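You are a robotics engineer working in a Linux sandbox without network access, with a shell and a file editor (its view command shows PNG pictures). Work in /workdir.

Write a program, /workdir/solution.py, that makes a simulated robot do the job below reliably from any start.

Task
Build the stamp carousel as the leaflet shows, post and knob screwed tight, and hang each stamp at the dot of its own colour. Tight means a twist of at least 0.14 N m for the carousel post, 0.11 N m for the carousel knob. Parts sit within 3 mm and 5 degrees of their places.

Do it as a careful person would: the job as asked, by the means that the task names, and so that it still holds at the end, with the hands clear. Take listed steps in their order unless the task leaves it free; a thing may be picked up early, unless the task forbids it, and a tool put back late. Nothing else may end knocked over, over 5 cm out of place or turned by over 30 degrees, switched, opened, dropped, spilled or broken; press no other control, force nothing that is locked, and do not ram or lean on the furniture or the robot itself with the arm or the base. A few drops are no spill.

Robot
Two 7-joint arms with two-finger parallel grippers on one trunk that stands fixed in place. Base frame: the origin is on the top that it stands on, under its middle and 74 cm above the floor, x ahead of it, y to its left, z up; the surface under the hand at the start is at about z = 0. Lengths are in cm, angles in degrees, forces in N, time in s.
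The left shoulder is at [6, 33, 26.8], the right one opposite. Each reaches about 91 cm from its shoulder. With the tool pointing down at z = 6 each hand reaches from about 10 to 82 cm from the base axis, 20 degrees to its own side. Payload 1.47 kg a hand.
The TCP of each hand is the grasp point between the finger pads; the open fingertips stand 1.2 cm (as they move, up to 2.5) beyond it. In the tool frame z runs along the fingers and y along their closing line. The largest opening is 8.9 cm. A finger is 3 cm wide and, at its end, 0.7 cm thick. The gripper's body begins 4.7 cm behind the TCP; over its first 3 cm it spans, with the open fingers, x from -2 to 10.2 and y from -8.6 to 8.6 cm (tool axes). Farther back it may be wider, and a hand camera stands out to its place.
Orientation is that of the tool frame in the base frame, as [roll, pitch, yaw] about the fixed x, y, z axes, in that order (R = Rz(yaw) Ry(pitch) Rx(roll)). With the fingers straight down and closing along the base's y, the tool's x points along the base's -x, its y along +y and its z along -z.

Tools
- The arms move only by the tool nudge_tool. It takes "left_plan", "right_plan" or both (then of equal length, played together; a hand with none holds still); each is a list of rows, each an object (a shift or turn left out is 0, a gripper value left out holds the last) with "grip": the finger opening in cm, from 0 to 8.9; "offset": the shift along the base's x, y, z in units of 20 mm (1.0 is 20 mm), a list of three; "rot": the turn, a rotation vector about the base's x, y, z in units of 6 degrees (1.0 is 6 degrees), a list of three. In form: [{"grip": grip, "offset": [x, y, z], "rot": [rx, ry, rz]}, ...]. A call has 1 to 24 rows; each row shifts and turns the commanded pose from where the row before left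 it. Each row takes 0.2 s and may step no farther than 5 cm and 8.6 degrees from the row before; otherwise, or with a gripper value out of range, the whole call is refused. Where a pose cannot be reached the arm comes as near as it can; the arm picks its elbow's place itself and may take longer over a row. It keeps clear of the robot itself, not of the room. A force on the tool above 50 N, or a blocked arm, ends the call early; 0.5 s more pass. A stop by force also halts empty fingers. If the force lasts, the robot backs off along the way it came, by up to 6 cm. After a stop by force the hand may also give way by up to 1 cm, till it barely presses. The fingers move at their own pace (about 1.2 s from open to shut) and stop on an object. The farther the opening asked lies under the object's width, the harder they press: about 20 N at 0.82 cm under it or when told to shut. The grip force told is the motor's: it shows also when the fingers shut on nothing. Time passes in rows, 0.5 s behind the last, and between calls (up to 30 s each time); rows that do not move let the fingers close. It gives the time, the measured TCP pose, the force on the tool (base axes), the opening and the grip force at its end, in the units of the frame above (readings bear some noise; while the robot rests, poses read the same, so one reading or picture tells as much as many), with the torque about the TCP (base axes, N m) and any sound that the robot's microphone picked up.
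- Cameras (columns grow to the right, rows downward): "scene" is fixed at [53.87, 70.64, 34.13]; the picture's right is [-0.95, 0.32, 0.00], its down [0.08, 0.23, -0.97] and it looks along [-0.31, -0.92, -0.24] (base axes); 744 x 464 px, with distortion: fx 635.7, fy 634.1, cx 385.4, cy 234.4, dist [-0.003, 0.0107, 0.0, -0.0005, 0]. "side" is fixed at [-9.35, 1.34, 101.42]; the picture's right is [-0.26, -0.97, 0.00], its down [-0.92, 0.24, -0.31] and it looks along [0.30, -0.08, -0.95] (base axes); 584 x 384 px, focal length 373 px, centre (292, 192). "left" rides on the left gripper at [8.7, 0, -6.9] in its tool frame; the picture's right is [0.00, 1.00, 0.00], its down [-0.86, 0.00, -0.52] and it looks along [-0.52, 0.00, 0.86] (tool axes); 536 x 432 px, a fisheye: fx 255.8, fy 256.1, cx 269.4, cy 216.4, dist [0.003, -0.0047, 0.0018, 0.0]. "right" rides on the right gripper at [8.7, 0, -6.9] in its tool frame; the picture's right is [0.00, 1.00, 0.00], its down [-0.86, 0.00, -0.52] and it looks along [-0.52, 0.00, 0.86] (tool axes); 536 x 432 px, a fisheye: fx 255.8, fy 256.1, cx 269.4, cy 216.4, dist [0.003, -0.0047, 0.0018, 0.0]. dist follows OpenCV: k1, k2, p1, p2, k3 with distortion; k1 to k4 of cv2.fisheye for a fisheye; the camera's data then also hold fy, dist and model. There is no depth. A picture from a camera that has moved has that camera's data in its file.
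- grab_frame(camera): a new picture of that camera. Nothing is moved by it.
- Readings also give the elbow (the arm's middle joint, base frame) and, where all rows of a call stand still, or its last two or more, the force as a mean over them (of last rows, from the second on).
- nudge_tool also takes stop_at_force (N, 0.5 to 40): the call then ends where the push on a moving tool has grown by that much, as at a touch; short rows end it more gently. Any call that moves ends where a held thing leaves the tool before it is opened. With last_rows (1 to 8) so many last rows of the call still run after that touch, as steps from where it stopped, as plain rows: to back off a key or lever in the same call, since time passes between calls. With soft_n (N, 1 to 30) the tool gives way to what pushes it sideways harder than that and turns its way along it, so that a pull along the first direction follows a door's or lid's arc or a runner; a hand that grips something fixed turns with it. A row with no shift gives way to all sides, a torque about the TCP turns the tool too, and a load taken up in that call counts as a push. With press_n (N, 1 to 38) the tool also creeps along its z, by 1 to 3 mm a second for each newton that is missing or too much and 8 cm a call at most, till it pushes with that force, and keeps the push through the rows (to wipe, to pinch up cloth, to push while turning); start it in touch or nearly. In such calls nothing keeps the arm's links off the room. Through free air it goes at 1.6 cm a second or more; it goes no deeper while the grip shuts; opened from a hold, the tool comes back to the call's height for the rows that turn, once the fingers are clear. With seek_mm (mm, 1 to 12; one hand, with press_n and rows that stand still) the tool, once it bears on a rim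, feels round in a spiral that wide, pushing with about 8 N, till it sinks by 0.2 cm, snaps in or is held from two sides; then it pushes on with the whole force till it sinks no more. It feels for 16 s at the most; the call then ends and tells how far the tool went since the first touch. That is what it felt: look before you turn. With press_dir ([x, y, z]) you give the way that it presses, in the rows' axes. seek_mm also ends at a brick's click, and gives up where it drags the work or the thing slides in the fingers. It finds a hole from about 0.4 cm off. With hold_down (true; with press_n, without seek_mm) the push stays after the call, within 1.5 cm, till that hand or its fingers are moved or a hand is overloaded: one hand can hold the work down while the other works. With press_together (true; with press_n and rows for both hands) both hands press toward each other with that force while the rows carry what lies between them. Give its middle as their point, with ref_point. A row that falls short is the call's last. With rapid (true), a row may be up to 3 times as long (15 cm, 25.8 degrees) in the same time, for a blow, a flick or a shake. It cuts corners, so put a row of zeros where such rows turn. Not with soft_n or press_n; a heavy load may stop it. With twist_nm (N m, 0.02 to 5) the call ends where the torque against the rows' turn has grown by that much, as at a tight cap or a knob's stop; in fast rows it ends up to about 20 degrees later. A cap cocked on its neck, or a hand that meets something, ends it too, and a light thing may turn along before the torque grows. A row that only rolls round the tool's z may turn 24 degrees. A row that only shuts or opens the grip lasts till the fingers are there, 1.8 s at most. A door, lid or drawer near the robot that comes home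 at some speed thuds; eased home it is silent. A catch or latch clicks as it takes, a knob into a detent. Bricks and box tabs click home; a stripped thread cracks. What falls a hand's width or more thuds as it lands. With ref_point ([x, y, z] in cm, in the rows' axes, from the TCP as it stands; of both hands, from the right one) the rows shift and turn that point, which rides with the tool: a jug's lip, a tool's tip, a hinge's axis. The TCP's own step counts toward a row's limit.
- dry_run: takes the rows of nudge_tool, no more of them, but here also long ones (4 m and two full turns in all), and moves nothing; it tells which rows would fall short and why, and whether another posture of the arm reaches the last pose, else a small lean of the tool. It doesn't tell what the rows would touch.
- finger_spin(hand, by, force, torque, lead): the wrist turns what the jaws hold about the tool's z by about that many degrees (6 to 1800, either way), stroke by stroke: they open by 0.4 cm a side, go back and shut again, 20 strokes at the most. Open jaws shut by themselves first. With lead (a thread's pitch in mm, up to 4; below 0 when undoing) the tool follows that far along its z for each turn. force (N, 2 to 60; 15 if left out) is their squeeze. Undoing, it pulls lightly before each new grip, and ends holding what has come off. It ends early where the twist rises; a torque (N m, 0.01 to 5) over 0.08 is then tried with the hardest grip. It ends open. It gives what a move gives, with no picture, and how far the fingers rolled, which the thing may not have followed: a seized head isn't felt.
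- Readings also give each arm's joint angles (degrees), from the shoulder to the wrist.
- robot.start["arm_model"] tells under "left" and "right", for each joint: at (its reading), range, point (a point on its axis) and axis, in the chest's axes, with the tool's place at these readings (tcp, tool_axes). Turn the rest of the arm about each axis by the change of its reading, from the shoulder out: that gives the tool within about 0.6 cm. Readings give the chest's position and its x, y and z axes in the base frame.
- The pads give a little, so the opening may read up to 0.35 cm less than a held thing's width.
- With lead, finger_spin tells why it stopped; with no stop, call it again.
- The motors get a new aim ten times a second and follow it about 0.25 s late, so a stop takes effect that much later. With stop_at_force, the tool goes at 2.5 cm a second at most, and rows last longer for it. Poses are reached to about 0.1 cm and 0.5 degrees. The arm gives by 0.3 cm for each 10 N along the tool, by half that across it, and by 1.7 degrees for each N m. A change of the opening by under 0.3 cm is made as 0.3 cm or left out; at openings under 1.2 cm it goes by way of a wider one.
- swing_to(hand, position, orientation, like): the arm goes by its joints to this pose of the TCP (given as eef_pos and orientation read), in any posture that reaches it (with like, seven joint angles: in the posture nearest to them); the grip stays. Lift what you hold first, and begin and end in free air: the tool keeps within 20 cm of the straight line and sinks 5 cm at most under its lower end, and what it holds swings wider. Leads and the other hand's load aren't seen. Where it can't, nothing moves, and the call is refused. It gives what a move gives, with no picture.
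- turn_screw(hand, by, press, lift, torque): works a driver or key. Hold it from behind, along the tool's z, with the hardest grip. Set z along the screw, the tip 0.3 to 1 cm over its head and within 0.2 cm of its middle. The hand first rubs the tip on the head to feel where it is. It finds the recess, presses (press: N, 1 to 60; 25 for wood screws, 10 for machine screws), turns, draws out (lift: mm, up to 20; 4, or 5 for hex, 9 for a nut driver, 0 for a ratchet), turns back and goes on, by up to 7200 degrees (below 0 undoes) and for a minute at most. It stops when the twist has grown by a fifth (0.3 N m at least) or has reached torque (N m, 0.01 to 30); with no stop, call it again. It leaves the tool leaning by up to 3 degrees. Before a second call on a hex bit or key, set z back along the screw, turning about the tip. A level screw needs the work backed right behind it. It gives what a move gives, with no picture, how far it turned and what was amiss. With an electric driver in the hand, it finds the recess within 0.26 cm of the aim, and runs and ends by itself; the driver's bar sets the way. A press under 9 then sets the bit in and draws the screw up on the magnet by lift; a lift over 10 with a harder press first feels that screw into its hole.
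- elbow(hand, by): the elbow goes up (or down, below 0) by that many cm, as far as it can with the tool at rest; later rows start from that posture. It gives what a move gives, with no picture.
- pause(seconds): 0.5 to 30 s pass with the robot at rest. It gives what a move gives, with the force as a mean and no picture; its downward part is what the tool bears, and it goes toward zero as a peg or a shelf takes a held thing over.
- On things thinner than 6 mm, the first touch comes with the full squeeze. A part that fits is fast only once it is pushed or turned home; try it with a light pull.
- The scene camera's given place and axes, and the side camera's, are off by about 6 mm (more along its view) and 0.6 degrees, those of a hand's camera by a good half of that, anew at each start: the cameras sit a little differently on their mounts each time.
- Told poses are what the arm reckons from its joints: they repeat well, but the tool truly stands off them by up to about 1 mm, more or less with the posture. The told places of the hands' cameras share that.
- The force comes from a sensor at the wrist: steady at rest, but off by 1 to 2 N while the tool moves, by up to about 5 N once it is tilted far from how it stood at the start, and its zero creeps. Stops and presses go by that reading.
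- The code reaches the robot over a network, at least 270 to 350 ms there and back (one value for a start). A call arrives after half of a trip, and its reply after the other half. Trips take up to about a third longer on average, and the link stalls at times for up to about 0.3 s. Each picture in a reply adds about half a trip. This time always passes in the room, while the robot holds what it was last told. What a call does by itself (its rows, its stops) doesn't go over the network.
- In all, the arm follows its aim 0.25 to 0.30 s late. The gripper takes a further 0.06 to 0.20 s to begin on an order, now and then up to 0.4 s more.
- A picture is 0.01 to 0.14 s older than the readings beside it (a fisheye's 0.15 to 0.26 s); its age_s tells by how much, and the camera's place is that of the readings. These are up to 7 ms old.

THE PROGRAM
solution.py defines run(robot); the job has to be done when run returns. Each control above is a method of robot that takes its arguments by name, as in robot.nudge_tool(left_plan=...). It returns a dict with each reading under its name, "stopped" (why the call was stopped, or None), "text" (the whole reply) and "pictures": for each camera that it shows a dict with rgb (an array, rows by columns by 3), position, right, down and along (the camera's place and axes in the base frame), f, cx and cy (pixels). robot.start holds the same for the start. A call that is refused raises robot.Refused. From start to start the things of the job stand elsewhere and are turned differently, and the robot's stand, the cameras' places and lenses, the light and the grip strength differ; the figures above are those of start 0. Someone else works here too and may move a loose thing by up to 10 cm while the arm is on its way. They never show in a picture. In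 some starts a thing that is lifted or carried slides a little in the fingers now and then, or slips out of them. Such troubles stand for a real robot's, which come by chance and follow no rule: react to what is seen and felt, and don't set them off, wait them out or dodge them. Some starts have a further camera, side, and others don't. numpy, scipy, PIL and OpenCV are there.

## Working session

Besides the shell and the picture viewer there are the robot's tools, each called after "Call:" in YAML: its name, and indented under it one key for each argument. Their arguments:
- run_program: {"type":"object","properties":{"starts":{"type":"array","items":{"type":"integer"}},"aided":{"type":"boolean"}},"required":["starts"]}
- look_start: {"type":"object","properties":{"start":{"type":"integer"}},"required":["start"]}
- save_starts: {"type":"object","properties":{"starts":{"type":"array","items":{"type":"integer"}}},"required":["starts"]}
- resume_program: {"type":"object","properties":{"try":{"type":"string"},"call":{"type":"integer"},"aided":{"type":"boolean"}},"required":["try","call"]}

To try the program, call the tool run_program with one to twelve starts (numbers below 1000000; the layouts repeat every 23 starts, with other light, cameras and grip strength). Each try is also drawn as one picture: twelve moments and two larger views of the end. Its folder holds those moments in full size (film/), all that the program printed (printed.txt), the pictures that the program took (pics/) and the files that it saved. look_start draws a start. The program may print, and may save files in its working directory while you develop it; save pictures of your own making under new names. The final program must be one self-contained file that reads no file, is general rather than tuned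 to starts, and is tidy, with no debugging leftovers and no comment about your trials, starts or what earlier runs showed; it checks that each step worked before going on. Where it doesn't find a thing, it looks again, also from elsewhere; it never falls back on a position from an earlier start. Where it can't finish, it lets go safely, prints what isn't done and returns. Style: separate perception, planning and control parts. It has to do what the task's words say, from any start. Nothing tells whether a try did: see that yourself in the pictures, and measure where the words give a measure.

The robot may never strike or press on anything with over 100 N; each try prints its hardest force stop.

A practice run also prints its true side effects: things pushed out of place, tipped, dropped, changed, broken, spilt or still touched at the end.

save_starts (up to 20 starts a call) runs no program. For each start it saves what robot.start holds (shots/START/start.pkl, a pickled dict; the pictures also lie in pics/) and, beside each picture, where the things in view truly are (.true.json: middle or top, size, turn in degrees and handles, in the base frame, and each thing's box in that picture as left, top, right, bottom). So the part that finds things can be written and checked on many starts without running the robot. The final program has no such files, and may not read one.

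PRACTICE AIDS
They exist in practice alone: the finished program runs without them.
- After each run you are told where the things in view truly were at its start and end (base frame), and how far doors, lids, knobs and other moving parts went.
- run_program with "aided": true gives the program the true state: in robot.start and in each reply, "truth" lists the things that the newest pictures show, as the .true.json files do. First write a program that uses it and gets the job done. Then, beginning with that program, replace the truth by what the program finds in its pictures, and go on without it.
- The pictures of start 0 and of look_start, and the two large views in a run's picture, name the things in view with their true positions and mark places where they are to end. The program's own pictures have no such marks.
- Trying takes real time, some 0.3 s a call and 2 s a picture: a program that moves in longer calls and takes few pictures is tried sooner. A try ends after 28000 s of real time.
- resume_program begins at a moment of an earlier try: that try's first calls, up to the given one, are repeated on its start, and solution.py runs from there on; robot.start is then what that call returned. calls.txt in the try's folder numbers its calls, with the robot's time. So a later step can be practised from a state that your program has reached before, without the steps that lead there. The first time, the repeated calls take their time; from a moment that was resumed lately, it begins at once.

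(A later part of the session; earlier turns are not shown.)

```bash
cd /workdir && wc -l src/* && cat src/00_head* src/10_kit* src/12_robot*
```

```text
   102 src/00_head.py
   124 src/08_solids.py
   162 src/10_kit.py
    65 src/12_robot.py
    90 src/20_camera.py
    78 src/22_room.py
   114 src/24_fit.py
    23 src/26_calib.py
   212 src/28_find.py
   122 src/30_bench.py
    84 src/50_kin.py
   200 src/52_world.py
   130 src/54_grasp.py
   131 src/60_arm.py
    90 src/62_hand.py
   343 src/70_job.py
  2070 total
"""Builds the stamp carousel as its leaflet shows.

Lengths are in cm, angles in degrees and forces in N, all in the base frame
unless a name says otherwise. The file has five parts: the shapes of the kit
and the robot, perception, planning, control, and the job itself.
"""
import functools
import itertools
from dataclasses import dataclass, field, replace

import cv2
import numpy as np
from scipy import ndimage
from scipy.optimize import least_squares, linear_sum_assignment
from scipy.spatial.transform import Rotation

UP = np.array([0.0, 0.0, 1.0])


class Trouble(Exception):
    """A step did not work out; the message says what was seen or felt."""


def unit(v):
    v = np.asarray(v, float)
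    return v / np.maximum(np.linalg.norm(v, axis=-1, keepdims=True), 1e-12)


def norm(v):
    return np.linalg.norm(v, axis=-1)


def turn(axis, angle):
    return Rotation.from_rotvec(unit(axis) * angle, degrees=True).as_matrix()


def rotvec(rot):
    return Rotation.from_matrix(rot).as_rotvec(degrees=True)


def heading(angle):
    a = np.radians(angle)
    return np.stack([np.cos(a), np.sin(a), np.zeros_like(a)], -1)


def azimuth(v):
    return float(np.degrees(np.arctan2(v[1], v[0])))


def wrap(angle, period=360.0):
    return (angle + period / 2) % period - period / 2


def angle_between(a, b):
    return float(np.degrees(np.arccos(np.clip(unit(a) @ unit(b), -1, 1))))


def grid(xs, ys):
    """Points on the table, indexed by x and then by y."""
    return np.stack(np.meshgrid(xs, ys, [0.0], indexing="ij"), -1)[:, :, 0]


@dataclass(frozen=True, eq=False)
class Pose:
    """A rigid frame: its origin and its axes (the columns of rot)."""
    pos: np.ndarray
    rot: np.ndarray = field(default_factory=lambda: np.eye(3))

    @staticmethod
    def upright(x, y, z=0.0, yaw=0.0):
        return Pose(np.array([x, y, z], float), turn(UP, yaw))

    def __matmul__(self, other):
        return Pose(self.pos + self.rot @ other.pos, self.rot @ other.rot)

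    def __call__(self, points):
        return np.asarray(points, float) @ self.rot.T + self.pos

    def inverse(self):
        return Pose(-self.rot.T @ self.pos, self.rot.T)

    def shifted(self, by):
        return Pose(self.pos + by, self.rot)

    def turned(self, rot, about):
        return Pose(about + rot @ (self.pos - about), rot @ self.rot)

    def toward(self, other, share):
        step = Rotation.from_rotvec(rotvec(other.rot @ self.rot.T) * share, degrees=True)
        return Pose(self.pos + share * (other.pos - self.pos), step.as_matrix() @ self.rot)

    @property
    def axis(self):
        return self.rot[:, 2]

    @property
    def yaw(self):
        return azimuth(self.rot[:, 0])

    @property
    def tilt(self):
        return angle_between(self.axis, UP)
# Colours as (lightness, red over green, blue over green): logarithms, against the bare table.
# Each has a middle value and the leeway on either side of it.
PAINTS = {
    "bare": ((0.0, 0.0, 0.0), (0.45, 0.015, 0.02)), "dark": ((-1.55, -0.02, 0.02), (0.8, 0.06, 0.1)),
    "wood": ((-0.72, 0.19, -0.3), (0.45, 0.1, 0.2)), "sheet": ((-0.3, -0.04, 0.09), (0.35, 0.03, 0.05)),
    "plate": ((-0.4, -0.1, 0.14), (0.35, 0.03, 0.04)), "steel": ((-0.52, -0.02, 0.02), (0.24, 0.05, 0.07)),
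    "blue": ((-0.7, -0.5, 0.95), (0.4, 0.29, 0.42)), "orange": ((-0.65, 0.68, -1.2), (0.4, 0.2, 0.7)),
    "white": ((0.1, -0.01, 0.02), (0.35, 0.03, 0.04)), "green": ((-0.93, -1.0, -0.75), (0.4, 0.48, 0.35)),
    "purple": ((-0.7, 0.6, 1.0), (0.4, 0.29, 0.4)), "red": ((-0.82, 1.3, -0.06), (0.45, 0.55, 0.18)),
    "black": ((-1.2, 0.0, -0.01), (0.5, 0.06, 0.11)), "yellow": ((-0.48, 0.13, -1.5), (0.47, 0.07, 0.8)),
    "teal": ((-0.65, -1.35, 0.04), (0.4, 0.69, 0.08)), "brown": ((-1.05, 0.34, -0.3), (0.28, 0.08, 0.16)),
    "grey": ((-0.58, -0.035, 0.05), (0.22, 0.025, 0.045)), "pink": ((-0.23, 0.56, 0.33), (0.3, 0.13, 0.1))}
UPRIGHT = Pose(np.zeros(3))
ON_PLATE = Pose(1.2 * UP)


def lying(height, tilt=90.0, spin=0.0):
    """A resting pose with the axis tipped toward x and its lower end that high."""
    return Pose(height * UP, turn((0, 1, 0), tilt) @ turn(UP, spin))


@dataclass(frozen=True)
class Handle:
    """Where a part is gripped: how high on its axis, how wide it is there, the tool's leans, and
    the least height for the fingertips."""
    height: float
    width: float
    leans: tuple = (0,)
    floor: float = 0.3


class Shape:
    """A part of the kit. It stands on z = 0 with its axis along z.

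    barrels are cylinders (end, end, radius) that enclose it, and period is the least turn about z
    after which it looks the same (0: any). It stands in one of the poses stands and may come to
    lie in one of falls; it is then gripped by its handle or by its side_handle.
    """

    def __init__(self, name, solids, barrels, handle=None, side_handle=None, stands=(UPRIGHT,), falls=(), period=0):
        self.name, self.solids, self.period = name, solids, period
        self.handle, self.side_handle, self.stands, self.falls = handle, side_handle or handle, stands, falls
        self.barrels = np.array([np.r_[a, b, radius] for a, b, radius in barrels], float)
        self.height = max(solid.high[2] for solid in solids)

    def outline(self, eye):
        return tuple(np.vstack(column) for column in zip(*(solid.outline(eye) for solid in self.solids)))

    def filling(self):
        """Points strewn through each painted solid."""
        rng = np.random.default_rng(0)
        strewn = [(solid, rng.uniform(solid.low, solid.high, (1500, 3))) for solid in self.solids if solid.paint]
        return [(solid, points[solid.contains(points)]) for solid, points in strewn]

    def hull(self):
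        """Points that span the part."""
        return scattered(np.vstack([points for _, points in self.filling]), 36)

    def radius(self):
        return norm(self.hull[:, :2]).max() + 0.1

    def probes(self):
        """Points well inside the part, with the paint that they show from every side."""
        found = []
        for solid, points in self.filling:
            margin = np.minimum(0.35, 0.3 * (solid.high - solid.low))
            for shift in np.vstack([np.diag(margin), -np.diag(margin)]):
                points = points[((points + shift > solid.low) & (points + shift < solid.high)).all(1)]
                points = points[solid.contains(points + shift)]
            found.append((solid.paint, scattered(points, 24 if solid.paint == "sheet" else 10)))
        return found


def scattered(points, count):
    """Some of the points, as far from each other as may be."""
    chosen, apart = [], norm(points - points.mean(0))
    for _ in range(count):
        chosen.append(points[apart.argmax()])
        apart = np.minimum(apart, norm(points - chosen[-1]))
    return np.array(chosen)


def barrel(radius, bottom, top):
    return bottom * UP, top * UP, radius


class Stamp(Shape):
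    """A knob stamp; its label faces along x."""
    WIDTH, BLOCK_TOP, KNOB_RADIUS = 1.9, 1.3, 1.12

    def __init__(self, colour, length, knob_bottom, top):
        self.length, self.knob_bottom = length, knob_bottom
        r, droop = self.KNOB_RADIUS, np.degrees((length / 2 - self.KNOB_RADIUS) / (top - 2.0))
        super().__init__(f"{colour} stamp", [
            Prism("wood", rectangle(self.WIDTH, length), 0.15, self.BLOCK_TOP),
            Lathe(None, (0.4, 1.0), (0.4, knob_bottom + 0.3)),
            Lathe(colour, (r - 0.25, knob_bottom), (r, knob_bottom + 0.35), (r, top - 0.72),
                  (r - 0.22, top - 0.25), (r - 0.72, top))],
            [((0, -length / 2, 0.65), (0, length / 2, 0.65), 1.15), barrel(0.4, 0, top), barrel(r, knob_bottom, top)],
            Handle(top - 1.05, 2.25, (0, -20, 20, -40, 40), knob_bottom + 0.5),
            falls=[lying(0.95, 88.0), lying(length / 2 + 0.2, 90.0 + droop, 90.0)], period=180)


class ForkDisc(Shape):
    """A disc with a hub and a fork for each stamp; colours run anticlockwise from x."""
    THICKNESS, HUB_TOP, DOT_RADIUS = 0.22, 2.2, 0.76

    def __init__(self, name, reach, core, hub, leans, colours, stamp_size):
        self.reach, self.colours = reach, colours
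        self.stamps = [Stamp(colour, *stamp_size) for colour in colours]
        self.seat = reach - 1.57
        self.bearings = np.arange(len(colours)) * 360 / len(colours)
        self.dots = heading(self.bearings) * (reach - 3.55) + self.THICKNESS * UP
        arm, slot, root = 1.26, 0.48, reach - 2.1
        half = [(np.sqrt(core ** 2 - arm ** 2), arm), (reach - 0.25, arm), (reach, arm - 0.2), (reach, slot + 0.25),
                (reach - 0.5, slot), (root + 0.3, slot), (root + 0.05, slot / 2)]
        fork = np.array([(x, -y, 0) for x, y in half] + [(x, y, 0) for x, y in half[::-1]])
        plan = np.vstack([fork @ turn(UP, bearing).T for bearing in self.bearings])[:, :2]
        super().__init__(name, [
            Prism("sheet", plan, 0.0, self.THICKNESS), Lathe("dark", (hub, 0.0), (hub, self.HUB_TOP)),
            Circles(self.dots, self.DOT_RADIUS), Circles([self.HUB_TOP * UP], 0.52)],
            [barrel(reach, 0, 0.3), barrel(hub, 0, self.HUB_TOP)], Handle(1.4, 2 * hub, leans, 0.5), period=360)

    def probes(self):
        return super().probes + [(colour, dot[None]) for colour, dot in zip(self.colours, self.dots)]

    def place_of(self, stamp):
        """How the stamp hangs in its fork: block across the fork, label outward."""
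        bearing = self.bearings[self.stamps.index(stamp)]
        return Pose(self.seat * heading(bearing) + (self.THICKNESS - stamp.knob_bottom) * UP, turn(UP, bearing))


FOOT = Shape("foot", [Lathe("dark", (5.7, 0.0), (6.0, 0.3), (6.0, 0.95), (1.5, 1.8)),
                      Lathe(None, (0.38, 1.7), (0.38, 2.8))], [barrel(6.0, 0, 1.8), barrel(0.4, 0, 2.8)])
POST = Shape("post", [Lathe("steel", (1.2, 0.0), (1.2, 5.8)), Lathe("steel", (0.48, 5.6), (0.48, 16.35)),
                      Lathe(None, (0.3, 16.2), (0.3, 17.3))],
             [barrel(1.2, 0, 5.8), barrel(0.5, 0, 16.35), barrel(0.3, 0, 17.3)],
             Handle(11.65, 1.0), Handle(4.6, 2.4), stands=(UPRIGHT, ON_PLATE), falls=[lying(1.2)])
COLLAR = Handle(2.6, 2.4, (-46, -54, 66))
SPACER = Shape("spacer", [Lathe("dark", (1.03, 0.0), (1.03, 6.2)), Circles([6.2 * UP], 0.53)], [barrel(1.05, 0, 6.2)],
               Handle(4.25, 2.1, (0, -20, 20)), stands=(UPRIGHT, ON_PLATE), falls=[lying(1.03)])
KNOB = Shape("knob", [Lathe("dark", (0.85, 0.0), (0.85, 1.3)),
                      Lathe("dark", (1.3, 1.25), (1.5, 1.45), (1.5, 2.2), (1.25, 2.45))], [barrel(1.5, 0, 2.45)],
             Handle(1.65, 3.0, (0, 20)), stands=(UPRIGHT, ON_PLATE), falls=[lying(1.5)])
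PEG_PLATE = Shape("peg plate", [Prism("plate", rectangle(10.4, 5.0), 0.0, 1.2)],
                  [((-5.2, y, 0.6), (5.2, y, 0.6), 0.8) for y in (-1.8, -0.6, 0.6, 1.8)], period=180)
LARGE_DISC = ForkDisc("large disc", 8.1, 4.0, 1.2, (40, 48),
                      ["blue", "orange", "white", "green", "purple", "red", "black", "yellow"], (4.0, 4.55, 6.65))
SMALL_DISC = ForkDisc("small disc", 6.1, 2.2, 1.15, (0, 20), ["teal", "brown", "grey", "pink"], (3.0, 3.95, 6.1))
DISC_OF = {stamp: disc for disc in (LARGE_DISC, SMALL_DISC) for stamp in disc.stamps}
KIT = [FOOT, PEG_PLATE, POST, LARGE_DISC, SMALL_DISC, *DISC_OF, SPACER, KNOB]

# The stack on the foot: the height of each part's lower end, the height of the tip that it goes
# over, and how far above its seat a thread stops it until it is turned.
SEAT = {POST: 1.8, LARGE_DISC: 7.6, SPACER: 9.8, SMALL_DISC: 16.0, KNOB: 18.3}
TIP = {shape: FOOT.height if shape is POST else SEAT[POST] + POST.height for shape in SEAT}
THREAD = {POST: 0.6, KNOB: 0.6}
# Capsules round the links of the left arm, from its shoulder with all joints
# at zero: link, two ends, radius. The right arm is its mirror image.
LINK_CAPSULES = [
    (0, (0, 0, -25), (0, 0, -11), 4.8), (1, (0, 0, -10), (0, 3, -1), 4.9),
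    (2, (0, -7, 0), (0, -7, 11.5), 4.9), (2, (0, -3.5, 11.5), (0, 0, 11.5), 4.8),
    (2, (0, 0, 15), (0, 0, 19), 4.8), (3, (1, 0, 22), (5.25, -2.5, 29.3), 4.7),
    (4, (5.25, 7, 29.3), (-2.5, 7, 38.5), 4.7), (4, (-2.5, 3.5, 38.5), (-2.5, 0, 38.5), 4.7),
    (4, (-2.5, 0, 42), (-2.5, 0, 49), 4.7), (5, (-2.5, 1, 51), (-2.5, 6, 62), 3.9),
    (6, (-2.5, 5, 63.5), (-2.5, -2, 63.5), 4.3), (6, (-6.3, 0, 63.5), (-10.1, 0, 63.5), 4.3),
    (6, (-10.1, 0, 67), (-10.1, 0, 70.5), 4.4)]
MAST_CAPSULES = [((0, 0, 1), (0, 0, 4.5), 5.0), ((0, 0, 11), (-19, 0, 85), 2.3),
                 *(((5.2, y, 10.4), (-8, y, 10.4), 1.5) for y in (-2, 0, 2))]
HEADROOM = 75.0
TOOL_DOWN = np.diag([-1.0, 1.0, -1.0])
CAMERA_AT = np.array([8.7, 0.0, -6.9])
CAMERA_LEAN = 31.0
PAD_DEPTH = 1.75
HAND_PLAN = Pose(np.zeros(3), np.roll(np.eye(3), 1, 0))


def fixtures():
    """Spheres round the camera mast and the flanges of the arms."""
    rims = [np.r_[(6, y, 0) + 5.3 * heading(angle), 1.3] for y in (-33, 33) for angle in range(0, 360, 24)]
    return np.vstack([rims] + [beads(*capsule, 2.0) for capsule in MAST_CAPSULES])


def beads(a, b, radius, spacing=3.0):
    """Spheres (x, y, z, radius) that fill a capsule."""
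    count = int(np.ceil(norm(np.subtract(b, a)) / spacing)) + 1
    return np.column_stack([np.linspace(a, b, count), np.full(count, radius)])


def fingertip(gap):
    """How far the fingertips stand beyond the TCP at this opening."""
    return np.sqrt(5.5 ** 2 - (gap / 2 - 0.9) ** 2) - 3.0


def hand_spheres(gap):
    """Spheres round the gripper and its camera, in the tool frame."""
    tip, half = fingertip(gap), gap / 2
    side = [(x, half + 0.4, tip - back, 0.5) for x in (-1.1, 0, 1.1) for back in (0.5, 1.6, 2.8)]
    side += [(x, half + 1.2, tip - 4.6, 1.0) for x in (-0.7, 0.7)]
    side += [(0, half + 2.7, tip - 6.1, 1.0), (0, 4.7 + 0.34 * gap, -4.5 - 0.25 * gap, 1.0),
             (0, 3.1, -6.8, 2.3), (0, 2.4, -10, 2.9), (0, 1.5, -13.3, 3.6)]
    middle = [(0, 0, -6.8, 2.3), (0, 0, -10, 2.9), (-4.4, 0, -9.8, 2.1), (-4.4, 0, -11.4, 2.1),
              (9.2, 0, -8.5, 2.1), (6.8, 0, -10.4, 1.0), (4.8, 0, -11.9, 1.0)]
    return np.vstack([side, np.multiply(side, (1, -1, 1, 1)), middle])


def placed(spheres, pose):
    return np.column_stack([pose(spheres[:, :3]), spheres[:, 3]])


@functools.lru_cache(maxsize=64)
def hand_solids(gap):
    """What the hand hides from its camera, as prisms in the frame HAND_PLAN."""
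    tip, half = fingertip(gap), gap / 2 - 0.05
    finger = np.array([(half, tip + 0.1), (half, tip - 4.2), (half + 2.2, tip - 4.2), (half + 1.3, tip - 3.3),
                       (half + 1.2, tip - 1.2), (half + 0.85, tip + 0.1)])
    knuckle = np.array([(half + 0.2, tip - 4.0), (half + 0.2, tip - 6.0), (0.8, -5.5), (7.0, -7.0),
                        (5.7 + 0.36 * gap, -4.1 - 0.25 * gap), (half + 3.4, tip - 5.0), (half + 2.2, tip - 3.8)])
    solids = [Prism("dark", rectangle(11.0, 8.0) - (0, 8.5), -2.4, 2.4)]
    for corners, depth in ((finger, 1.65), (knuckle, 1.6)):
        solids += [Prism("dark", corners * (side, 1), -depth, depth) for side in (1, -1)]
    return solids
```

```bash
cd /workdir && cat src/70_job*
```

```text
# =============================================================================
# The job
# =============================================================================

# Where the survey looks: x, distance from the wall, and the side that the camera is on.
SURVEY = [(28, 40, 90), (40, 40, 180), (36, 62, 180), (28, 60, -90), (16, 62, 0), (16, 40, 0),
          (18, 18, 20), (28, 18, 90), (40, 18, 160)]
STAMP_ORDER = {LARGE_DISC: (0, 4, 2, 6, 1, 5, 3, 7), SMALL_DISC: (0, 2, 1, 3)}
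LEAD = {POST: 1.25, KNOB: 1.0}
TWIST = {POST: 0.21, KNOB: 0.16}
WELL_PLACED = 0.2, 3.2
ELBOW_ROOM = 12.5


class Builder:
    """Works through the leaflet with the right hand; the left one stays out of the way."""
    ATTEMPTS = 6

    def __init__(self, robot):
        right, left = Arm(robot, "right"), Arm(robot, "left")
        self.bench = Bench(Room.around(right.spheres()))
        self.hand, self.idle = Hand(right, left, self.bench), Hand(left, right, self.bench)
        self.arm, self.tight, self.stale = right, set(), True

    # ---- The course of the job

    def build(self):
        self.attempt("clear the view", self.park_idle_hand)
        self.attempt("make room round the foot", self.make_room)
        self.fasten(POST)
        self.attempt("put the large disc on", self.stack, LARGE_DISC)
        self.fill(LARGE_DISC)
        self.attempt("put the spacer on", self.stack, SPACER)
        self.attempt("put the small disc on", self.stack, SMALL_DISC)
        self.fasten(KNOB)
        self.fill(SMALL_DISC)

    def attempt(self, what, step, *arguments):
        """Do a step, and after any trouble back out, take stock if need be, and try again."""
        for _ in range(self.ATTEMPTS):
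            try:
                return step(*arguments)
            except Trouble as trouble:
                print(f"Trying to {what}: {trouble}.")
                self.stale |= isinstance(trouble, (Missing, Dropped))
                if isinstance(trouble, Dropped):
                    self.hand.load = None
        raise Trouble(f"could not {what}")

    def fasten(self, shape):
        self.attempt(f"put the {shape.name} on", self.stack, shape)
        self.attempt(f"screw the {shape.name} tight", self.screw, shape)

    def fill(self, disc):
        """Hang the disc's stamps crosswise, so that it stays in balance."""
        for k in STAMP_ORDER[disc]:
            self.attempt(f"hang the {disc.stamps[k].name}", self.hang, disc.stamps[k])

    def undone(self):
        missing = [f"{shape.name} not in place" for shape in KIT if shape.handle and shape not in self.bench.mounted]
        return missing + [f"{shape.name} not tight" for shape in TWIST if shape not in self.tight]

    def finish(self):
        """Put down what the hand still holds, and take the hand away."""
        if self.hand.load:
            self.attempt("put a part down", self.set_down)
        self.attempt("take the hand away", self.hand.view, self.bench.room.walls[0].point + (0, 30, 0), 50, (180, 90))

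    # ---- Looking

    def park_idle_hand(self):
        self.bench.note_wall([self.hand.look()])
        options = [(0.0, [Pose(np.array([x, 50.0, 36.0]), tool_rotation(side))], None)
                   for x in (30, 36) for side in (180, 225, 135)]
        self.idle.go(self.idle.planner().choices(options, self.idle.arm.joints))

    def survey(self, distance, aside):
        pictures = []
        for x, from_wall, side in SURVEY:
            point = np.array([x, self.bench.room.walls[0].point[1] + from_wall, 0.0])
            try:
                pictures.append(self.hand.view(point, distance, [side + aside]))
            except NoWay:
                continue
            if not self.bench.calibrated and len(pictures) > 1:
                self.bench.note_wall(pictures)
        if len(pictures) < 3:
            raise NoWay("the camera can't be brought over the table")
        return pictures

    def locate(self, shape):
        """Where the thing is. After a surprise the table is surveyed, from other sides if need be."""
        pictures = []
        for distance, aside in ((38, 0), (32, 90), (30, -90)):
            if self.stale or shape not in self.bench.things or FOOT not in self.bench.things:
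                pictures += self.survey(distance, aside)
                self.bench.take_stock(pictures, self.hand.load and self.hand.load.shape)
                self.stale = False
        if shape not in self.bench.things or FOOT not in self.bench.things:
            raise Missing(f"the {(shape if shape not in self.bench.things else FOOT).name} is nowhere to be seen")
        return self.bench.things[shape]

    def read_label(self, stamp):
        """Look at a stamp's faces till it is plain which one has the label."""
        for distance in (20, 24, 17):
            thing = self.locate(stamp)
            if thing.label < 0.3:
                sides = thing.pose.yaw + np.array([0, 180]) if abs(thing.pose.rot[2, 0]) < 0.7 else range(0, 360, 90)
                if not self.bench.refit(stamp, [self.hand.view(thing.pose(UP), distance, sides, -10)]):
                    raise Missing(f"the {stamp.name} is no longer in its place")

    def follow_carousel(self, picture, disc=None):
        """Bring the carousel's pose up to date from a picture taken near it."""
        if not self.bench.refit_carousel([picture], disc):
            raise Missing("the carousel is no longer in its place")

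    # ---- Carrying

    def reach_for(self, shape, plan):
        """Bring the open hand over the thing and check its place. Returns the thing and the grasp."""
        for _ in range(3):
            fresh = self.stale
            before = self.locate(shape)
            self.hand.withdraw()
            choices = plan(before)
            grasp = self.hand.go(choices, choices[0][2].opening if choices else None)
            picture = self.hand.look()
            if shape in self.bench.mounted:
                self.follow_carousel(picture, DISC_OF.get(shape))
                there = shape not in DISC_OF or self.bench.refit_mounted(shape, [picture])
            else:
                there = self.bench.refit(shape, [picture])
            gone = [shape] if not there else [] if fresh else self.bench.gone(picture)
            if gone:
                raise Missing(f"the {gone[0].name} is no longer in its place")
            if pose_distance(before.pose, self.bench.things[shape].pose) < 1.2:
                return self.bench.things[shape], grasp
        raise Trouble(f"the {shape.name} does not stay in its place")

    def pick(self, shape, routes):
        """Take a part in a way that suits one of the routes that the function gives."""
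        def plan(thing):
            planner = self.hand.planner(Grasp(UPRIGHT, shape.handle.width).opening, [shape])
            return plan_pick(planner, thing, self.free(shape, routes()), self.arm.joints)

        if shape in DISC_OF:
            self.read_label(shape)
        thing, grasp = self.reach_for(shape, plan)
        self.hand.take(thing, grasp, lifted(thing))

    def free(self, shape, routes):
        obstacles = self.hand.obstacles([shape, FOOT, *self.bench.mounted])
        return [route for route in routes if route_is_free(route, shape, obstacles)]

    def carry(self, routes, follow):
        """Bring the held part to the start of a route and measure it there. Returns the route."""
        hand, shape = self.hand, self.hand.load.shape
        for _ in range(3):
            self.locate(FOOT)
            hand.withdraw()
            planner, options = hand.planner(shape.handle.width + 1.7, ease=0.4), self.free(shape, routes())
            route = options[hand.go(plan_place(planner, shape, hand.load.pose, options, self.arm.joints))]
            start = self.arm.aim
            follow(hand.look())
            route = min(routes(), key=lambda other: pose_distance(other[-1], route[-1]))
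            if pose_distance(tool_path(route, hand.load.pose, shape)[0], start) < 2.5:
                hand.way_out = [start]
                return route
        raise Trouble(f"the {shape.name} or its place does not keep still")

    def fetch(self, shape, routes, follow):
        """Get the part to the start of a route, if need be by way of a new grip on the table."""
        if self.hand.load and self.hand.load.shape is not shape:
            self.set_down()
        try:
            if not self.hand.load:
                self.pick(shape, routes)
            return self.carry(routes, follow)
        except NoWay:
            self.set_aside(shape)
            self.make_room()
            raise

    def spare_routes(self, shape, near):
        return table_routes(free_spots(self.bench, self.hand.obstacles([shape]), near))

    def set_down(self):
        """Stand the held part on a free spot of the table."""
        def check(picture):
            if self.bench.gone(picture):
                raise Missing("something near the free spot has moved")

        routes = self.spare_routes(self.hand.load.shape, self.arm.pose.pos * (1, 1, 0))
        place = self.carry(lambda: routes, check)[-1]
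        if self.hand.bring(place.shifted(UP), 0.5, 5.0):
            raise Missing("the free spot is taken")
        self.hand.bring(place.shifted(-0.2 * UP), 0.08, 2.5)
        self.hand.release(self.hand.load.at(place))

    def set_aside(self, shape):
        if not self.hand.load:
            self.pick(shape, lambda: self.spare_routes(shape, self.bench.things[shape].pose.pos))
        self.set_down()

    def make_room(self):
        """Move the parts that stand where the carousel and the hand will need the room."""
        if self.hand.load:
            self.set_down()
        centre = self.locate(FOOT).pose.pos
        for shape in self.bench.loose():
            if shape not in (POST, LARGE_DISC) and norm((self.locate(shape).middle - centre)[:2]) < ELBOW_ROOM:
                self.set_aside(shape)

    # ---- The stack

    def stack(self, shape):
        """Put a part down over the stud or the post, as far as it goes without turning."""
        hand = self.hand
        if shape in self.bench.mounted:
            return
        self.locate(FOOT)
        _, entry, seat = self.fetch(shape, lambda: stack_routes(self.bench, shape), self.follow_carousel)
        self.arm.settle(entry @ hand.load.pose.inverse())
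        hand.way_out.append(self.arm.aim)
        stop = SEAT[shape] + THREAD.get(shape, 0.0)
        for _ in range(3):
            if self.lower(stop) < stop + 0.25:
                return hand.release(hand.load.at(seat), mounted=True)
            self.arm.seek(6.0)
        raise Trouble(f"the {shape.name} does not go down to its seat")

    def lower(self, stop):
        """Lower the held part till it bears, slowly at the tip and the end. Returns its height."""
        tip = TIP[self.hand.load.shape]
        for height, step in ((max(tip - 1.5, stop - 0.4), 0.12), (stop + 0.6, 0.4), (stop - 0.4, 0.1)):
            drop = (self.arm.aim @ self.hand.load.pose).pos[2] - height
            if drop > 0 and self.arm.move(self.arm.aim.shifted(-drop * UP), step, 4.0):
                break
        return self.hand.held().pose.pos[2]

    def screw(self, shape):
        """Spin a part down its thread from above; what the rod can't take of the twist goes in by the collar."""
        def from_above(thing):
            upright = [grasp for grasp in grasps(thing) if grasp.pose.tilt > 179]
            return self.plan_grip(thing, upright, lambda grip: [])

        if self.arm.aim.tilt < 177 or norm((self.arm.aim.pos - self.bench.seat(shape).pos)[:2]) > 0.25:
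            thing, grasp = self.reach_for(shape, from_above)
            self.hand.close_on(thing, grasp)
        for _ in range(5):
            seated, tight = self.arm.spin(900, LEAD[shape], TWIST[shape])
            self.hand.way_out = [self.arm.aim.shifted(9.0 * UP)]
            if seated:
                break
        else:
            raise Trouble(f"the {shape.name} turns without coming to its seat")
        if not (tight and shape is KNOB):
            self.wrench(shape, COLLAR if shape is POST else shape.handle)
        self.tight.add(shape)

    def plan_grip(self, thing, grasps_, onward):
        planner = self.hand.planner(grasps_[0].opening, [thing.shape])
        options = [(grasp.cost, path + onward(path[-1]), grasp) for grasp in grasps_ for path in [grasp.approach(thing)]]
        return planner.choices(options, self.arm.joints)

    def wrench(self, shape, handle):
        """Turn a part clockwise in small steps till the wrist feels the wanted twist."""
        def swept(grip, angle):
            return grip.turned(turn(UP, -angle), self.bench.seat(shape).pos)

        def twist():
            lever = (self.arm.pose.pos - self.bench.seat(shape).pos) / 100
            return (self.arm.moment - idle_moment + np.cross(lever, self.arm.force - idle_force))[2]

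        def onward(grip):
            return [swept(grip, 12), swept(grip, 24), swept(grip, 24).shifted(-7 * swept(grip, 24).axis)]

        for _ in range(4):
            thing, grasp = self.reach_for(shape, lambda thing: self.plan_grip(thing, grasps(thing, handle), onward))
            idle_moment, idle_force = self.arm.moment, self.arm.force
            self.hand.close_on(thing, grasp)
            for _ in range(12):
                self.arm.move(swept(self.arm.aim, 2.0))
                self.hand.way_out = [self.arm.aim.shifted(-7 * self.arm.aim.axis)]
                self.arm.rest()
                reached = twist() >= TWIST[shape]
                if reached:
                    break
            self.arm.open(grasp.opening)
            if reached:
                return
        raise Trouble(f"the {shape.name} does not take the twist")

    # ---- The stamps

    def hang(self, stamp):
        """Slide a stamp into the fork with its colour, then check and correct how it hangs."""
        disc = DISC_OF[stamp]
        if stamp not in self.bench.mounted:
            self.locate(FOOT)
            route = self.fetch(stamp, lambda: hanging_routes(self.bench, stamp),
                               lambda picture: self.follow_carousel(picture, disc))
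            self.slide(route)
        for _ in range(3):
            self.hand.withdraw()
            picture = self.hand.look()
            self.follow_carousel(picture, disc)
            if not self.bench.refit_mounted(stamp, [picture]):
                self.bench.forget(stamp)
                raise Missing(f"the {stamp.name} is not in its fork")
            if np.less(self.bench.error(stamp), WELL_PLACED).all():
                return
            self.straighten(stamp)

    def slide(self, route):
        """Take the held stamp along the route, feeling for anything in the way, and leave it at its end."""
        hand = self.hand
        for pose in route[1:]:
            if pose_distance(pose @ hand.load.pose.inverse(), self.arm.aim) > 0.05:
                hand.way_out.append(self.arm.aim)
                if hand.bring(pose, 0.4 if pose is not route[-1] else 0.2, 3.5) and pose is not route[-1]:
                    raise Trouble(f"the {hand.load.shape.name} met something on its way in")
        hand.release(hand.load.at(route[-1]), mounted=True)

    def straighten(self, stamp):
        """Lift a hanging stamp a little and set it right."""
        thing, grasp = self.reach_for(stamp, lambda thing: self.plan_grip(thing, grasps(thing), lambda grip: []))
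        self.hand.take(thing, grasp, UP)
        route = hanging_routes(self.bench, stamp)[0]
        self.hand.way_out = tool_path(route[:2], self.hand.load.pose, stamp)
        self.follow_carousel(self.hand.look(), DISC_OF[stamp])
        self.slide(hanging_routes(self.bench, stamp)[0][1:])


def run(robot):
    builder = Builder(robot)
    for part in (builder.build, builder.finish):
        try:
            part()
        except Trouble as trouble:
            print(f"Stopping: {trouble}.")
    undone = builder.undone()
    print("Not done: " + ", ".join(undone) + "." if undone else "The carousel is built and all stamps hang.")
```

```bash
cd /workdir && cat src/60_arm* src/62_hand* src/54_grasp*
```

```text
# =============================================================================
# Control
# =============================================================================

class Dropped(Trouble):
    """The held part left the fingers."""


class Arm:
    """One arm: its latest readings, the pose that it was last told, and its plain moves."""
    ROW_SHIFT, ROW_TURN, MOST_ROWS = 2.0, 6.0, 24

    def __init__(self, robot, side):
        self.robot, self.side, self.reading = robot, side, robot.start
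        self.chain = Chain(robot.start["arm_model"][side], np.array(robot.start["chest position"], float))
        self.aim = self.pose
        self.held_width = None

    def _read(self, name):
        return np.array(self.reading[f"{self.side}_{name}"], float)

    @property
    def pose(self):
        angles = Rotation.from_euler("xyz", self._read("orientation"), degrees=True)
        return Pose(self._read("eef_pos"), angles.as_matrix())

    @property
    def joints(self):
        return self._read("joint angles")

    @property
    def gap(self):
        return round(float(self._read("finger_gap")), 1)

    @property
    def force(self):
        return self._read("contact_force")

    @property
    def moment(self):
        return self._read("moment")

    def spheres(self, hand=True):
        tool = hand_spheres(self.gap)
        links, centres = self.chain.bodies(self.joints, tool)
        links = np.column_stack([links[0], self.chain.spheres[:, 3]])
        if not hand:
            return links[self.chain.sphere_link < 6]
        return np.vstack([links, np.column_stack([centres[0], tool[:, 3]])])

    def _call(self, control, **arguments):
        """Run one control and return why it stopped, or an empty string."""
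        self.reading = getattr(self.robot, control)(**arguments)
        stopped = self.reading["stopped"] or ""
        if self.held_width and (self.gap < self.held_width - 0.6 or "left the tool" in stopped):
            self.held_width, self.aim = None, self.pose
            raise Dropped("the part slipped out of the fingers")
        return stopped

    def _rows(self, rows, **options):
        return self._call("nudge_tool", **{f"{self.side}_plan": rows}, **options)

    def swing(self, posture, splits=3):
        """Go to the posture by the joints; a swing that is refused is cut in two."""
        start, goal = self.joints, self.chain.pose(posture)
        angles = Rotation.from_matrix(goal.rot).as_euler("xyz", degrees=True)
        try:
            stopped = self._call("swing_to", hand=self.side, position=goal.pos.tolist(),
                                 orientation=angles.tolist(), like=posture.tolist())
        except self.robot.Refused as refusal:
            if not splits:
                raise Trouble(f"a swing was refused: {refusal}")
            self.swing((start + posture) / 2, splits - 1)
            return self.swing(posture, splits - 1)
        self.aim = self.pose if stopped else goal
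        if "left the tool" in stopped:
            self.swing(posture, splits)
        elif stopped:
            raise Trouble(f"a swing ended early: {stopped}")

    def move(self, goal, step=1.5, touch=None):
        """Go straight to the goal. With touch, stop at that force and tell whether it was felt."""
        start = self.aim
        shift, rotation = goal.pos - start.pos, rotvec(goal.rot @ start.rot.T)
        count = int(max(1, np.ceil(norm(shift) / step), np.ceil(norm(rotation) / self.ROW_TURN)))
        if count > self.MOST_ROWS:
            return self.move(start.toward(goal, 0.5), step, touch) or self.move(goal, step, touch)
        row = {"offset": (shift / count / self.ROW_SHIFT).tolist(), "rot": (rotation / count / self.ROW_TURN).tolist()}
        stopped = self._rows([row] * count, **({"stop_at_force": touch} if touch else {}))
        self.aim = self.pose if stopped else goal
        if "left the tool" in stopped:
            return self.move(goal, step, touch)
        if "as was asked" in stopped:
            self.aim = start.toward(goal, np.clip((self.pose.pos - start.pos) @ shift / (shift @ shift + 1e-9), 0, 1))
        elif stopped:
            raise Trouble(f"a move ended early: {stopped}")
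        return bool(stopped)

    def settle(self, goal, tolerance=0.05):
        """Go to the goal, and take out what is left between it and the tool's pose."""
        self.move(goal)
        for _ in range(2):
            if norm(goal.pos - self.pose.pos) > tolerance:
                self.move(self.aim.shifted(goal.pos - self.pose.pos))

    def seek(self, force):
        """Press down, feeling round for a hole, till the held part sinks no more."""
        self._rows([{}] * 2, press_n=force, press_dir=[0, 0, -1], seek_mm=3)
        self.aim = self.pose

    def spin(self, angle, lead, torque):
        """Screw down what stands between the fingers. Tells whether it came to its seat, and at that torque."""
        stopped = self._call("finger_spin", hand=self.side, by=angle, lead=lead, torque=torque)
        self.aim = self.pose
        return bool(stopped) or self.reading["fingers rolled"] < angle - 30, "rose to the torque" in stopped

    def open(self, gap):
        self.held_width = None
        if abs(gap - self.gap) > 0.25:
            self._rows([{"grip": gap}])

    def shut(self):
        """Shut the fingers and return the width of what they hold."""
        self._rows([{"grip": 0.0}])
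        return self.gap

    def frame(self):
        return self.robot.grab_frame(camera=self.side)["pictures"][self.side]

    def rest(self, seconds=0.5):
        self._call("pause", seconds=seconds)
class NoWay(Trouble):
    """The arm has no free way to do what is asked."""


class Missing(Trouble):
    """Something is not where it was last seen."""


class Hand:
    """An arm with its camera and what it holds, moving among the things on the bench."""

    def __init__(self, arm, other, bench):
        self.arm, self.other, self.bench = arm, other, bench
        self.mount, self.rng = Mount(), np.random.default_rng(0)
        self.load, self.way_out = None, []

    def obstacles(self, ignoring=()):
        return Obstacles(self.bench, np.vstack([fixtures(), self.other.spheres()]), ignoring)

    def planner(self, gap=None, ignoring=(), loaded=False, ease=0.0):
        tool = hand_spheres(gap or self.arm.gap)
        if loaded and self.load:
            tool = np.vstack([tool, np.pad(self.load.pose(self.load.shape.hull), ((0, 0), (0, 1)), constant_values=0.4)])
        return Planner(self.arm.chain, self.obstacles(ignoring), tool, self.rng, ease)

    def withdraw(self):
        """Back out of close quarters."""
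        while self.way_out:
            self.arm.move(self.way_out.pop(), step=1.0)

    def go(self, choices, gap=None):
        """Swing to the best of the choices that there is a way to, and return its tag."""
        self.withdraw()
        planner = self.planner(gap, loaded=True)
        for _, posture, tag in choices[:6]:
            way = planner.way(self.arm.joints, posture)
            if way:
                self.arm.open(gap) if gap else None
                for stop in way:
                    self.arm.swing(stop)
                return tag
        raise NoWay("the arm has no free way there")

    def look(self):
        """Take a picture; what the hand holds is measured in it."""
        self.arm.rest()
        body = np.vstack([fixtures(), self.other.spheres(), self.arm.spheres(hand=False)])
        picture = Picture(self.arm.frame(), self.arm.pose, self.arm.gap, self.mount, body)
        if self.load:
            self.load = fit_in_hand(self.load, picture)
            picture.load = [self.load.at(picture.tool @ self.load.pose)]
        return picture

    def view(self, point, distance, sides, lean=5.0):
        """Look at a point from one of the sides."""
        self.withdraw()
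        self.go(self.planner(loaded=True).choices(view_options(point, distance, sides, lean), self.arm.joints, 2))
        return self.look()

    def close_on(self, thing, grasp):
        """Go in from above and shut the fingers on the thing."""
        above, grip = grasp.approach(thing)
        self.way_out = [above]
        self.arm.move(above.toward(grip, 0.25))
        if self.arm.move(grip, step=0.5, touch=6.0):
            raise Missing(f"the fingers met something on their way to the {thing.shape.name}")
        if abs(self.arm.shut() - grasp.width) > 0.45:
            self.arm.open(grasp.opening)
            raise Missing(f"the fingers did not find the {thing.shape.name}")

    def take(self, thing, grasp, lift):
        self.close_on(thing, grasp)
        self.bench.forget(thing.shape)
        self.load, self.arm.held_width = thing.at(grasp.pose.inverse()), self.arm.gap
        self.way_out = [self.arm.aim.shifted(lift)]
        self.withdraw()

    def bring(self, pose, step=1.5, touch=None):
        """Move the held part straight to the pose; with touch, tell whether it met something."""
        return self.arm.move(pose @ self.load.pose.inverse(), step, touch)

    def held(self):
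        return self.load.at(self.arm.pose @ self.load.pose)

    def release(self, thing, mounted=False):
        """Let go of the held part, which now rests as the given thing."""
        grasp = Grasp(thing.pose.inverse() @ self.arm.aim, self.arm.gap)
        self.load, self.way_out = None, grasp.approach(thing)[:1]
        self.bench.put(thing, mounted)
        self.arm.open(grasp.opening)
def tool_rotation(camera_side, lean=0.0):
    """Fingers down with the camera toward that azimuth; a positive lean lifts the camera."""
    return turn(UP, camera_side - 180) @ turn((0, 1, 0), lean) @ TOOL_DOWN


def view_options(point, distance, sides, lean):
    """Tool poses that have the point in the middle of the picture, from one of the sides or near it."""
    sight = CAMERA_AT + distance * turn((0, -1, 0), CAMERA_LEAN) @ UP
    return [(abs(aside) / 30 + abs(tip) / 15, [Pose(point - rot @ sight, rot)], None)
            for side in sides for aside in (0, -25, 25, -50, 50) for tip in (0, 15)
            for rot in [tool_rotation(side + aside, lean + tip)]]


@dataclass(frozen=True, eq=False)
class Grasp:
    """A way to hold a part: the tool's pose in the part's frame, and the part's width there."""
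    pose: Pose
    width: float
    cost: float = 0.0

    @property
    def opening(self):
        return self.width + 1.7

    def approach(self, thing):
        """Tool poses from above the neighbours, where the camera sees the thing, in to the grasp."""
        grip = thing.pose @ self.pose
        top = max(thing.pose(thing.shape.hull)[:, 2].max() + 3.5, 9.5)
        back = (top - grip((0, 0, fingertip(self.opening)))[2]) / max(-grip.axis[2], 0.3)
        return [grip.shifted(-min(back, 10.0) * grip.axis), grip]


def grasp_at(thing, handle, side, lean, cost=0.0):
    """The grasp that has the handle as low on the pads as may be; side and lean are in the part's frame."""
    rot = tool_rotation(side, lean)
    up = thing.pose.rot[2]
    pose = Pose(handle.height * UP - rot @ (-1.4 * up @ rot[:, 0], 0, PAD_DEPTH), rot)
    corners = [(x, 0, fingertip(handle.width)) for x in (-1.5, 1.5)]
    lowest = (pose if thing.stands else thing.pose @ pose)(corners)[:, 2].min()
    return Grasp(pose.shifted(max((handle.floor if thing.stands else 0.3) - lowest, 0) * up), handle.width, cost)


def grasps(thing, handle=None):
    """The ways to take a thing. One that lies is taken aslant, so that it can be stood up."""
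    shape = thing.shape
    if not thing.stands:
        return [grasp_at(thing, shape.side_handle, azimuth(thing.pose.rot[2]), lean, abs(lean + 45) / 20)
                for lean in (-45, -35, -55, -25)]
    handle, half = handle or shape.handle, 1 / 60 if shape in DISC_OF else 0
    return [grasp_at(thing, handle, side, lean, abs(lean - handle.leans[0]) / 15 + half * abs(wrap(side, 180)))
            for side in range(0, 360, 15) for lean in handle.leans]


def lifted(thing):
    """The shift that brings a thing clear of what stands about."""
    return max(8.0 - thing.pose(thing.shape.hull)[:, 2].min(), 1.0) * UP


# A route is a list of poses of the held part: the first is where it is measured, the last its place.

def stack_routes(bench, shape):
    """Down over the foot's stud or the post, from beside it so that the camera sees the tip."""
    seat = bench.seat(shape)
    places = [seat @ Pose.upright(0, 0, yaw=yaw) for yaw in ([0] if shape is SMALL_DISC else range(0, 360, 20))]
    return [[place.shifted((TIP[shape] + rise - SEAT[shape]) * UP) for rise in (3.0, 1.0)] + [place]
            for place in places]


def hanging_routes(bench, stamp):
    """Down outside the fork, in along its slot, and round so far that the two discs line up."""
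    disc, seat = DISC_OF[stamp], bench.seat(stamp)
    seat = Pose.upright(*seat.pos, seat.yaw)
    outside = seat.shifted((disc.reach - disc.seat + 1.7) * seat.rot[:, 0] + UP)
    lag = wrap(bench.seat(disc).yaw - bench.things[disc].pose.yaw) if disc is SMALL_DISC else 0.0
    place = seat.turned(turn(UP, np.clip(lag, -20, 20)), bench.things[disc].pose.pos)
    return [[outside.shifted(4.0 * UP), outside, seat.shifted(UP), place.shifted(UP), place]]


def free_spots(bench, obstacles, near, count=3):
    """Places on the table with room round them, away from the carousel and not far from the given point."""
    points = grid(np.arange(14, 47, 2.0), bench.room.walls[0].point[1] + np.arange(10, 72, 2.0)).reshape(-1, 3)
    room = np.minimum.reduce([obstacles.to_things(points + 1.5 * UP), obstacles.to_room(points) - 3,
                              obstacles.to_robot(points + 5 * UP) - 5, norm(points - bench.seat(POST).pos) - 12])
    cost, spots = np.where(room > 3.5, (8 - room).clip(0) + norm(points - near) / 25, np.inf), []
    while len(spots) < count and np.isfinite(cost).any():
        spots.append(points[cost.argmin()])
        cost[norm(points - spots[-1]) < 7] = np.inf
    return spots


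def table_routes(spots):
    return [[place.shifted(8.0 * UP), place]
            for spot in spots for yaw in range(0, 360, 30) for place in [Pose.upright(*spot, yaw)]]


def tool_path(route, hold, shape):
    """The tool's poses along a route, given the held part's pose in the tool's frame."""
    path = [pose @ hold.inverse() for pose in route]
    if shape in SEAT and route[-1].pos[2] > 1:
        path[0] = path[0].shifted(-(shape.radius + 1.0) * (shape is not SMALL_DISC) * heading(path[0].yaw))
    return path


def route_is_free(route, shape, obstacles):
    points = np.array([pose(shape.hull) for pose, _ in walk(route, 1.0)])
    return min(obstacles.to_things(points).min(), obstacles.to_room(points).min()) > 0.4


def plan_place(planner, shape, hold, routes, now, enough=4):
    """Choices for bringing a held part to its place; the tag is the number of the route."""
    return planner.choices([(0.0, tool_path(route, hold, shape), k) for k, route in enumerate(routes)], now, enough)


def plan_pick(planner, thing, routes, now):
    """Choices for taking a thing so that it can then go along one of the routes; the tag is the grasp."""
    def can_follow(grasp):
        return any(planner.tool_clearance(tool_path(route, grasp.pose.inverse(), thing.shape)) > 0 for route in routes)

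    options = [(grasp.cost, path + [path[-1].shifted(lifted(thing))], grasp)
               for grasp in grasps(thing) if can_follow(grasp) for path in [grasp.approach(thing)]]
    while options:
        choices, onward = planner.choices(options, now), {}
        for _, posture, grasp in choices:
            if grasp not in onward:
                onward[grasp] = plan_place(planner, thing.shape, grasp.pose.inverse(), routes, posture, 1)
        good = [(cost + onward[grasp][0][0], posture, grasp) for cost, posture, grasp in choices if onward[grasp]]
        if good or not choices:
            return sorted(good, key=lambda choice: choice[0])
        options = [option for option in options if option[2] not in onward]
    return []
```

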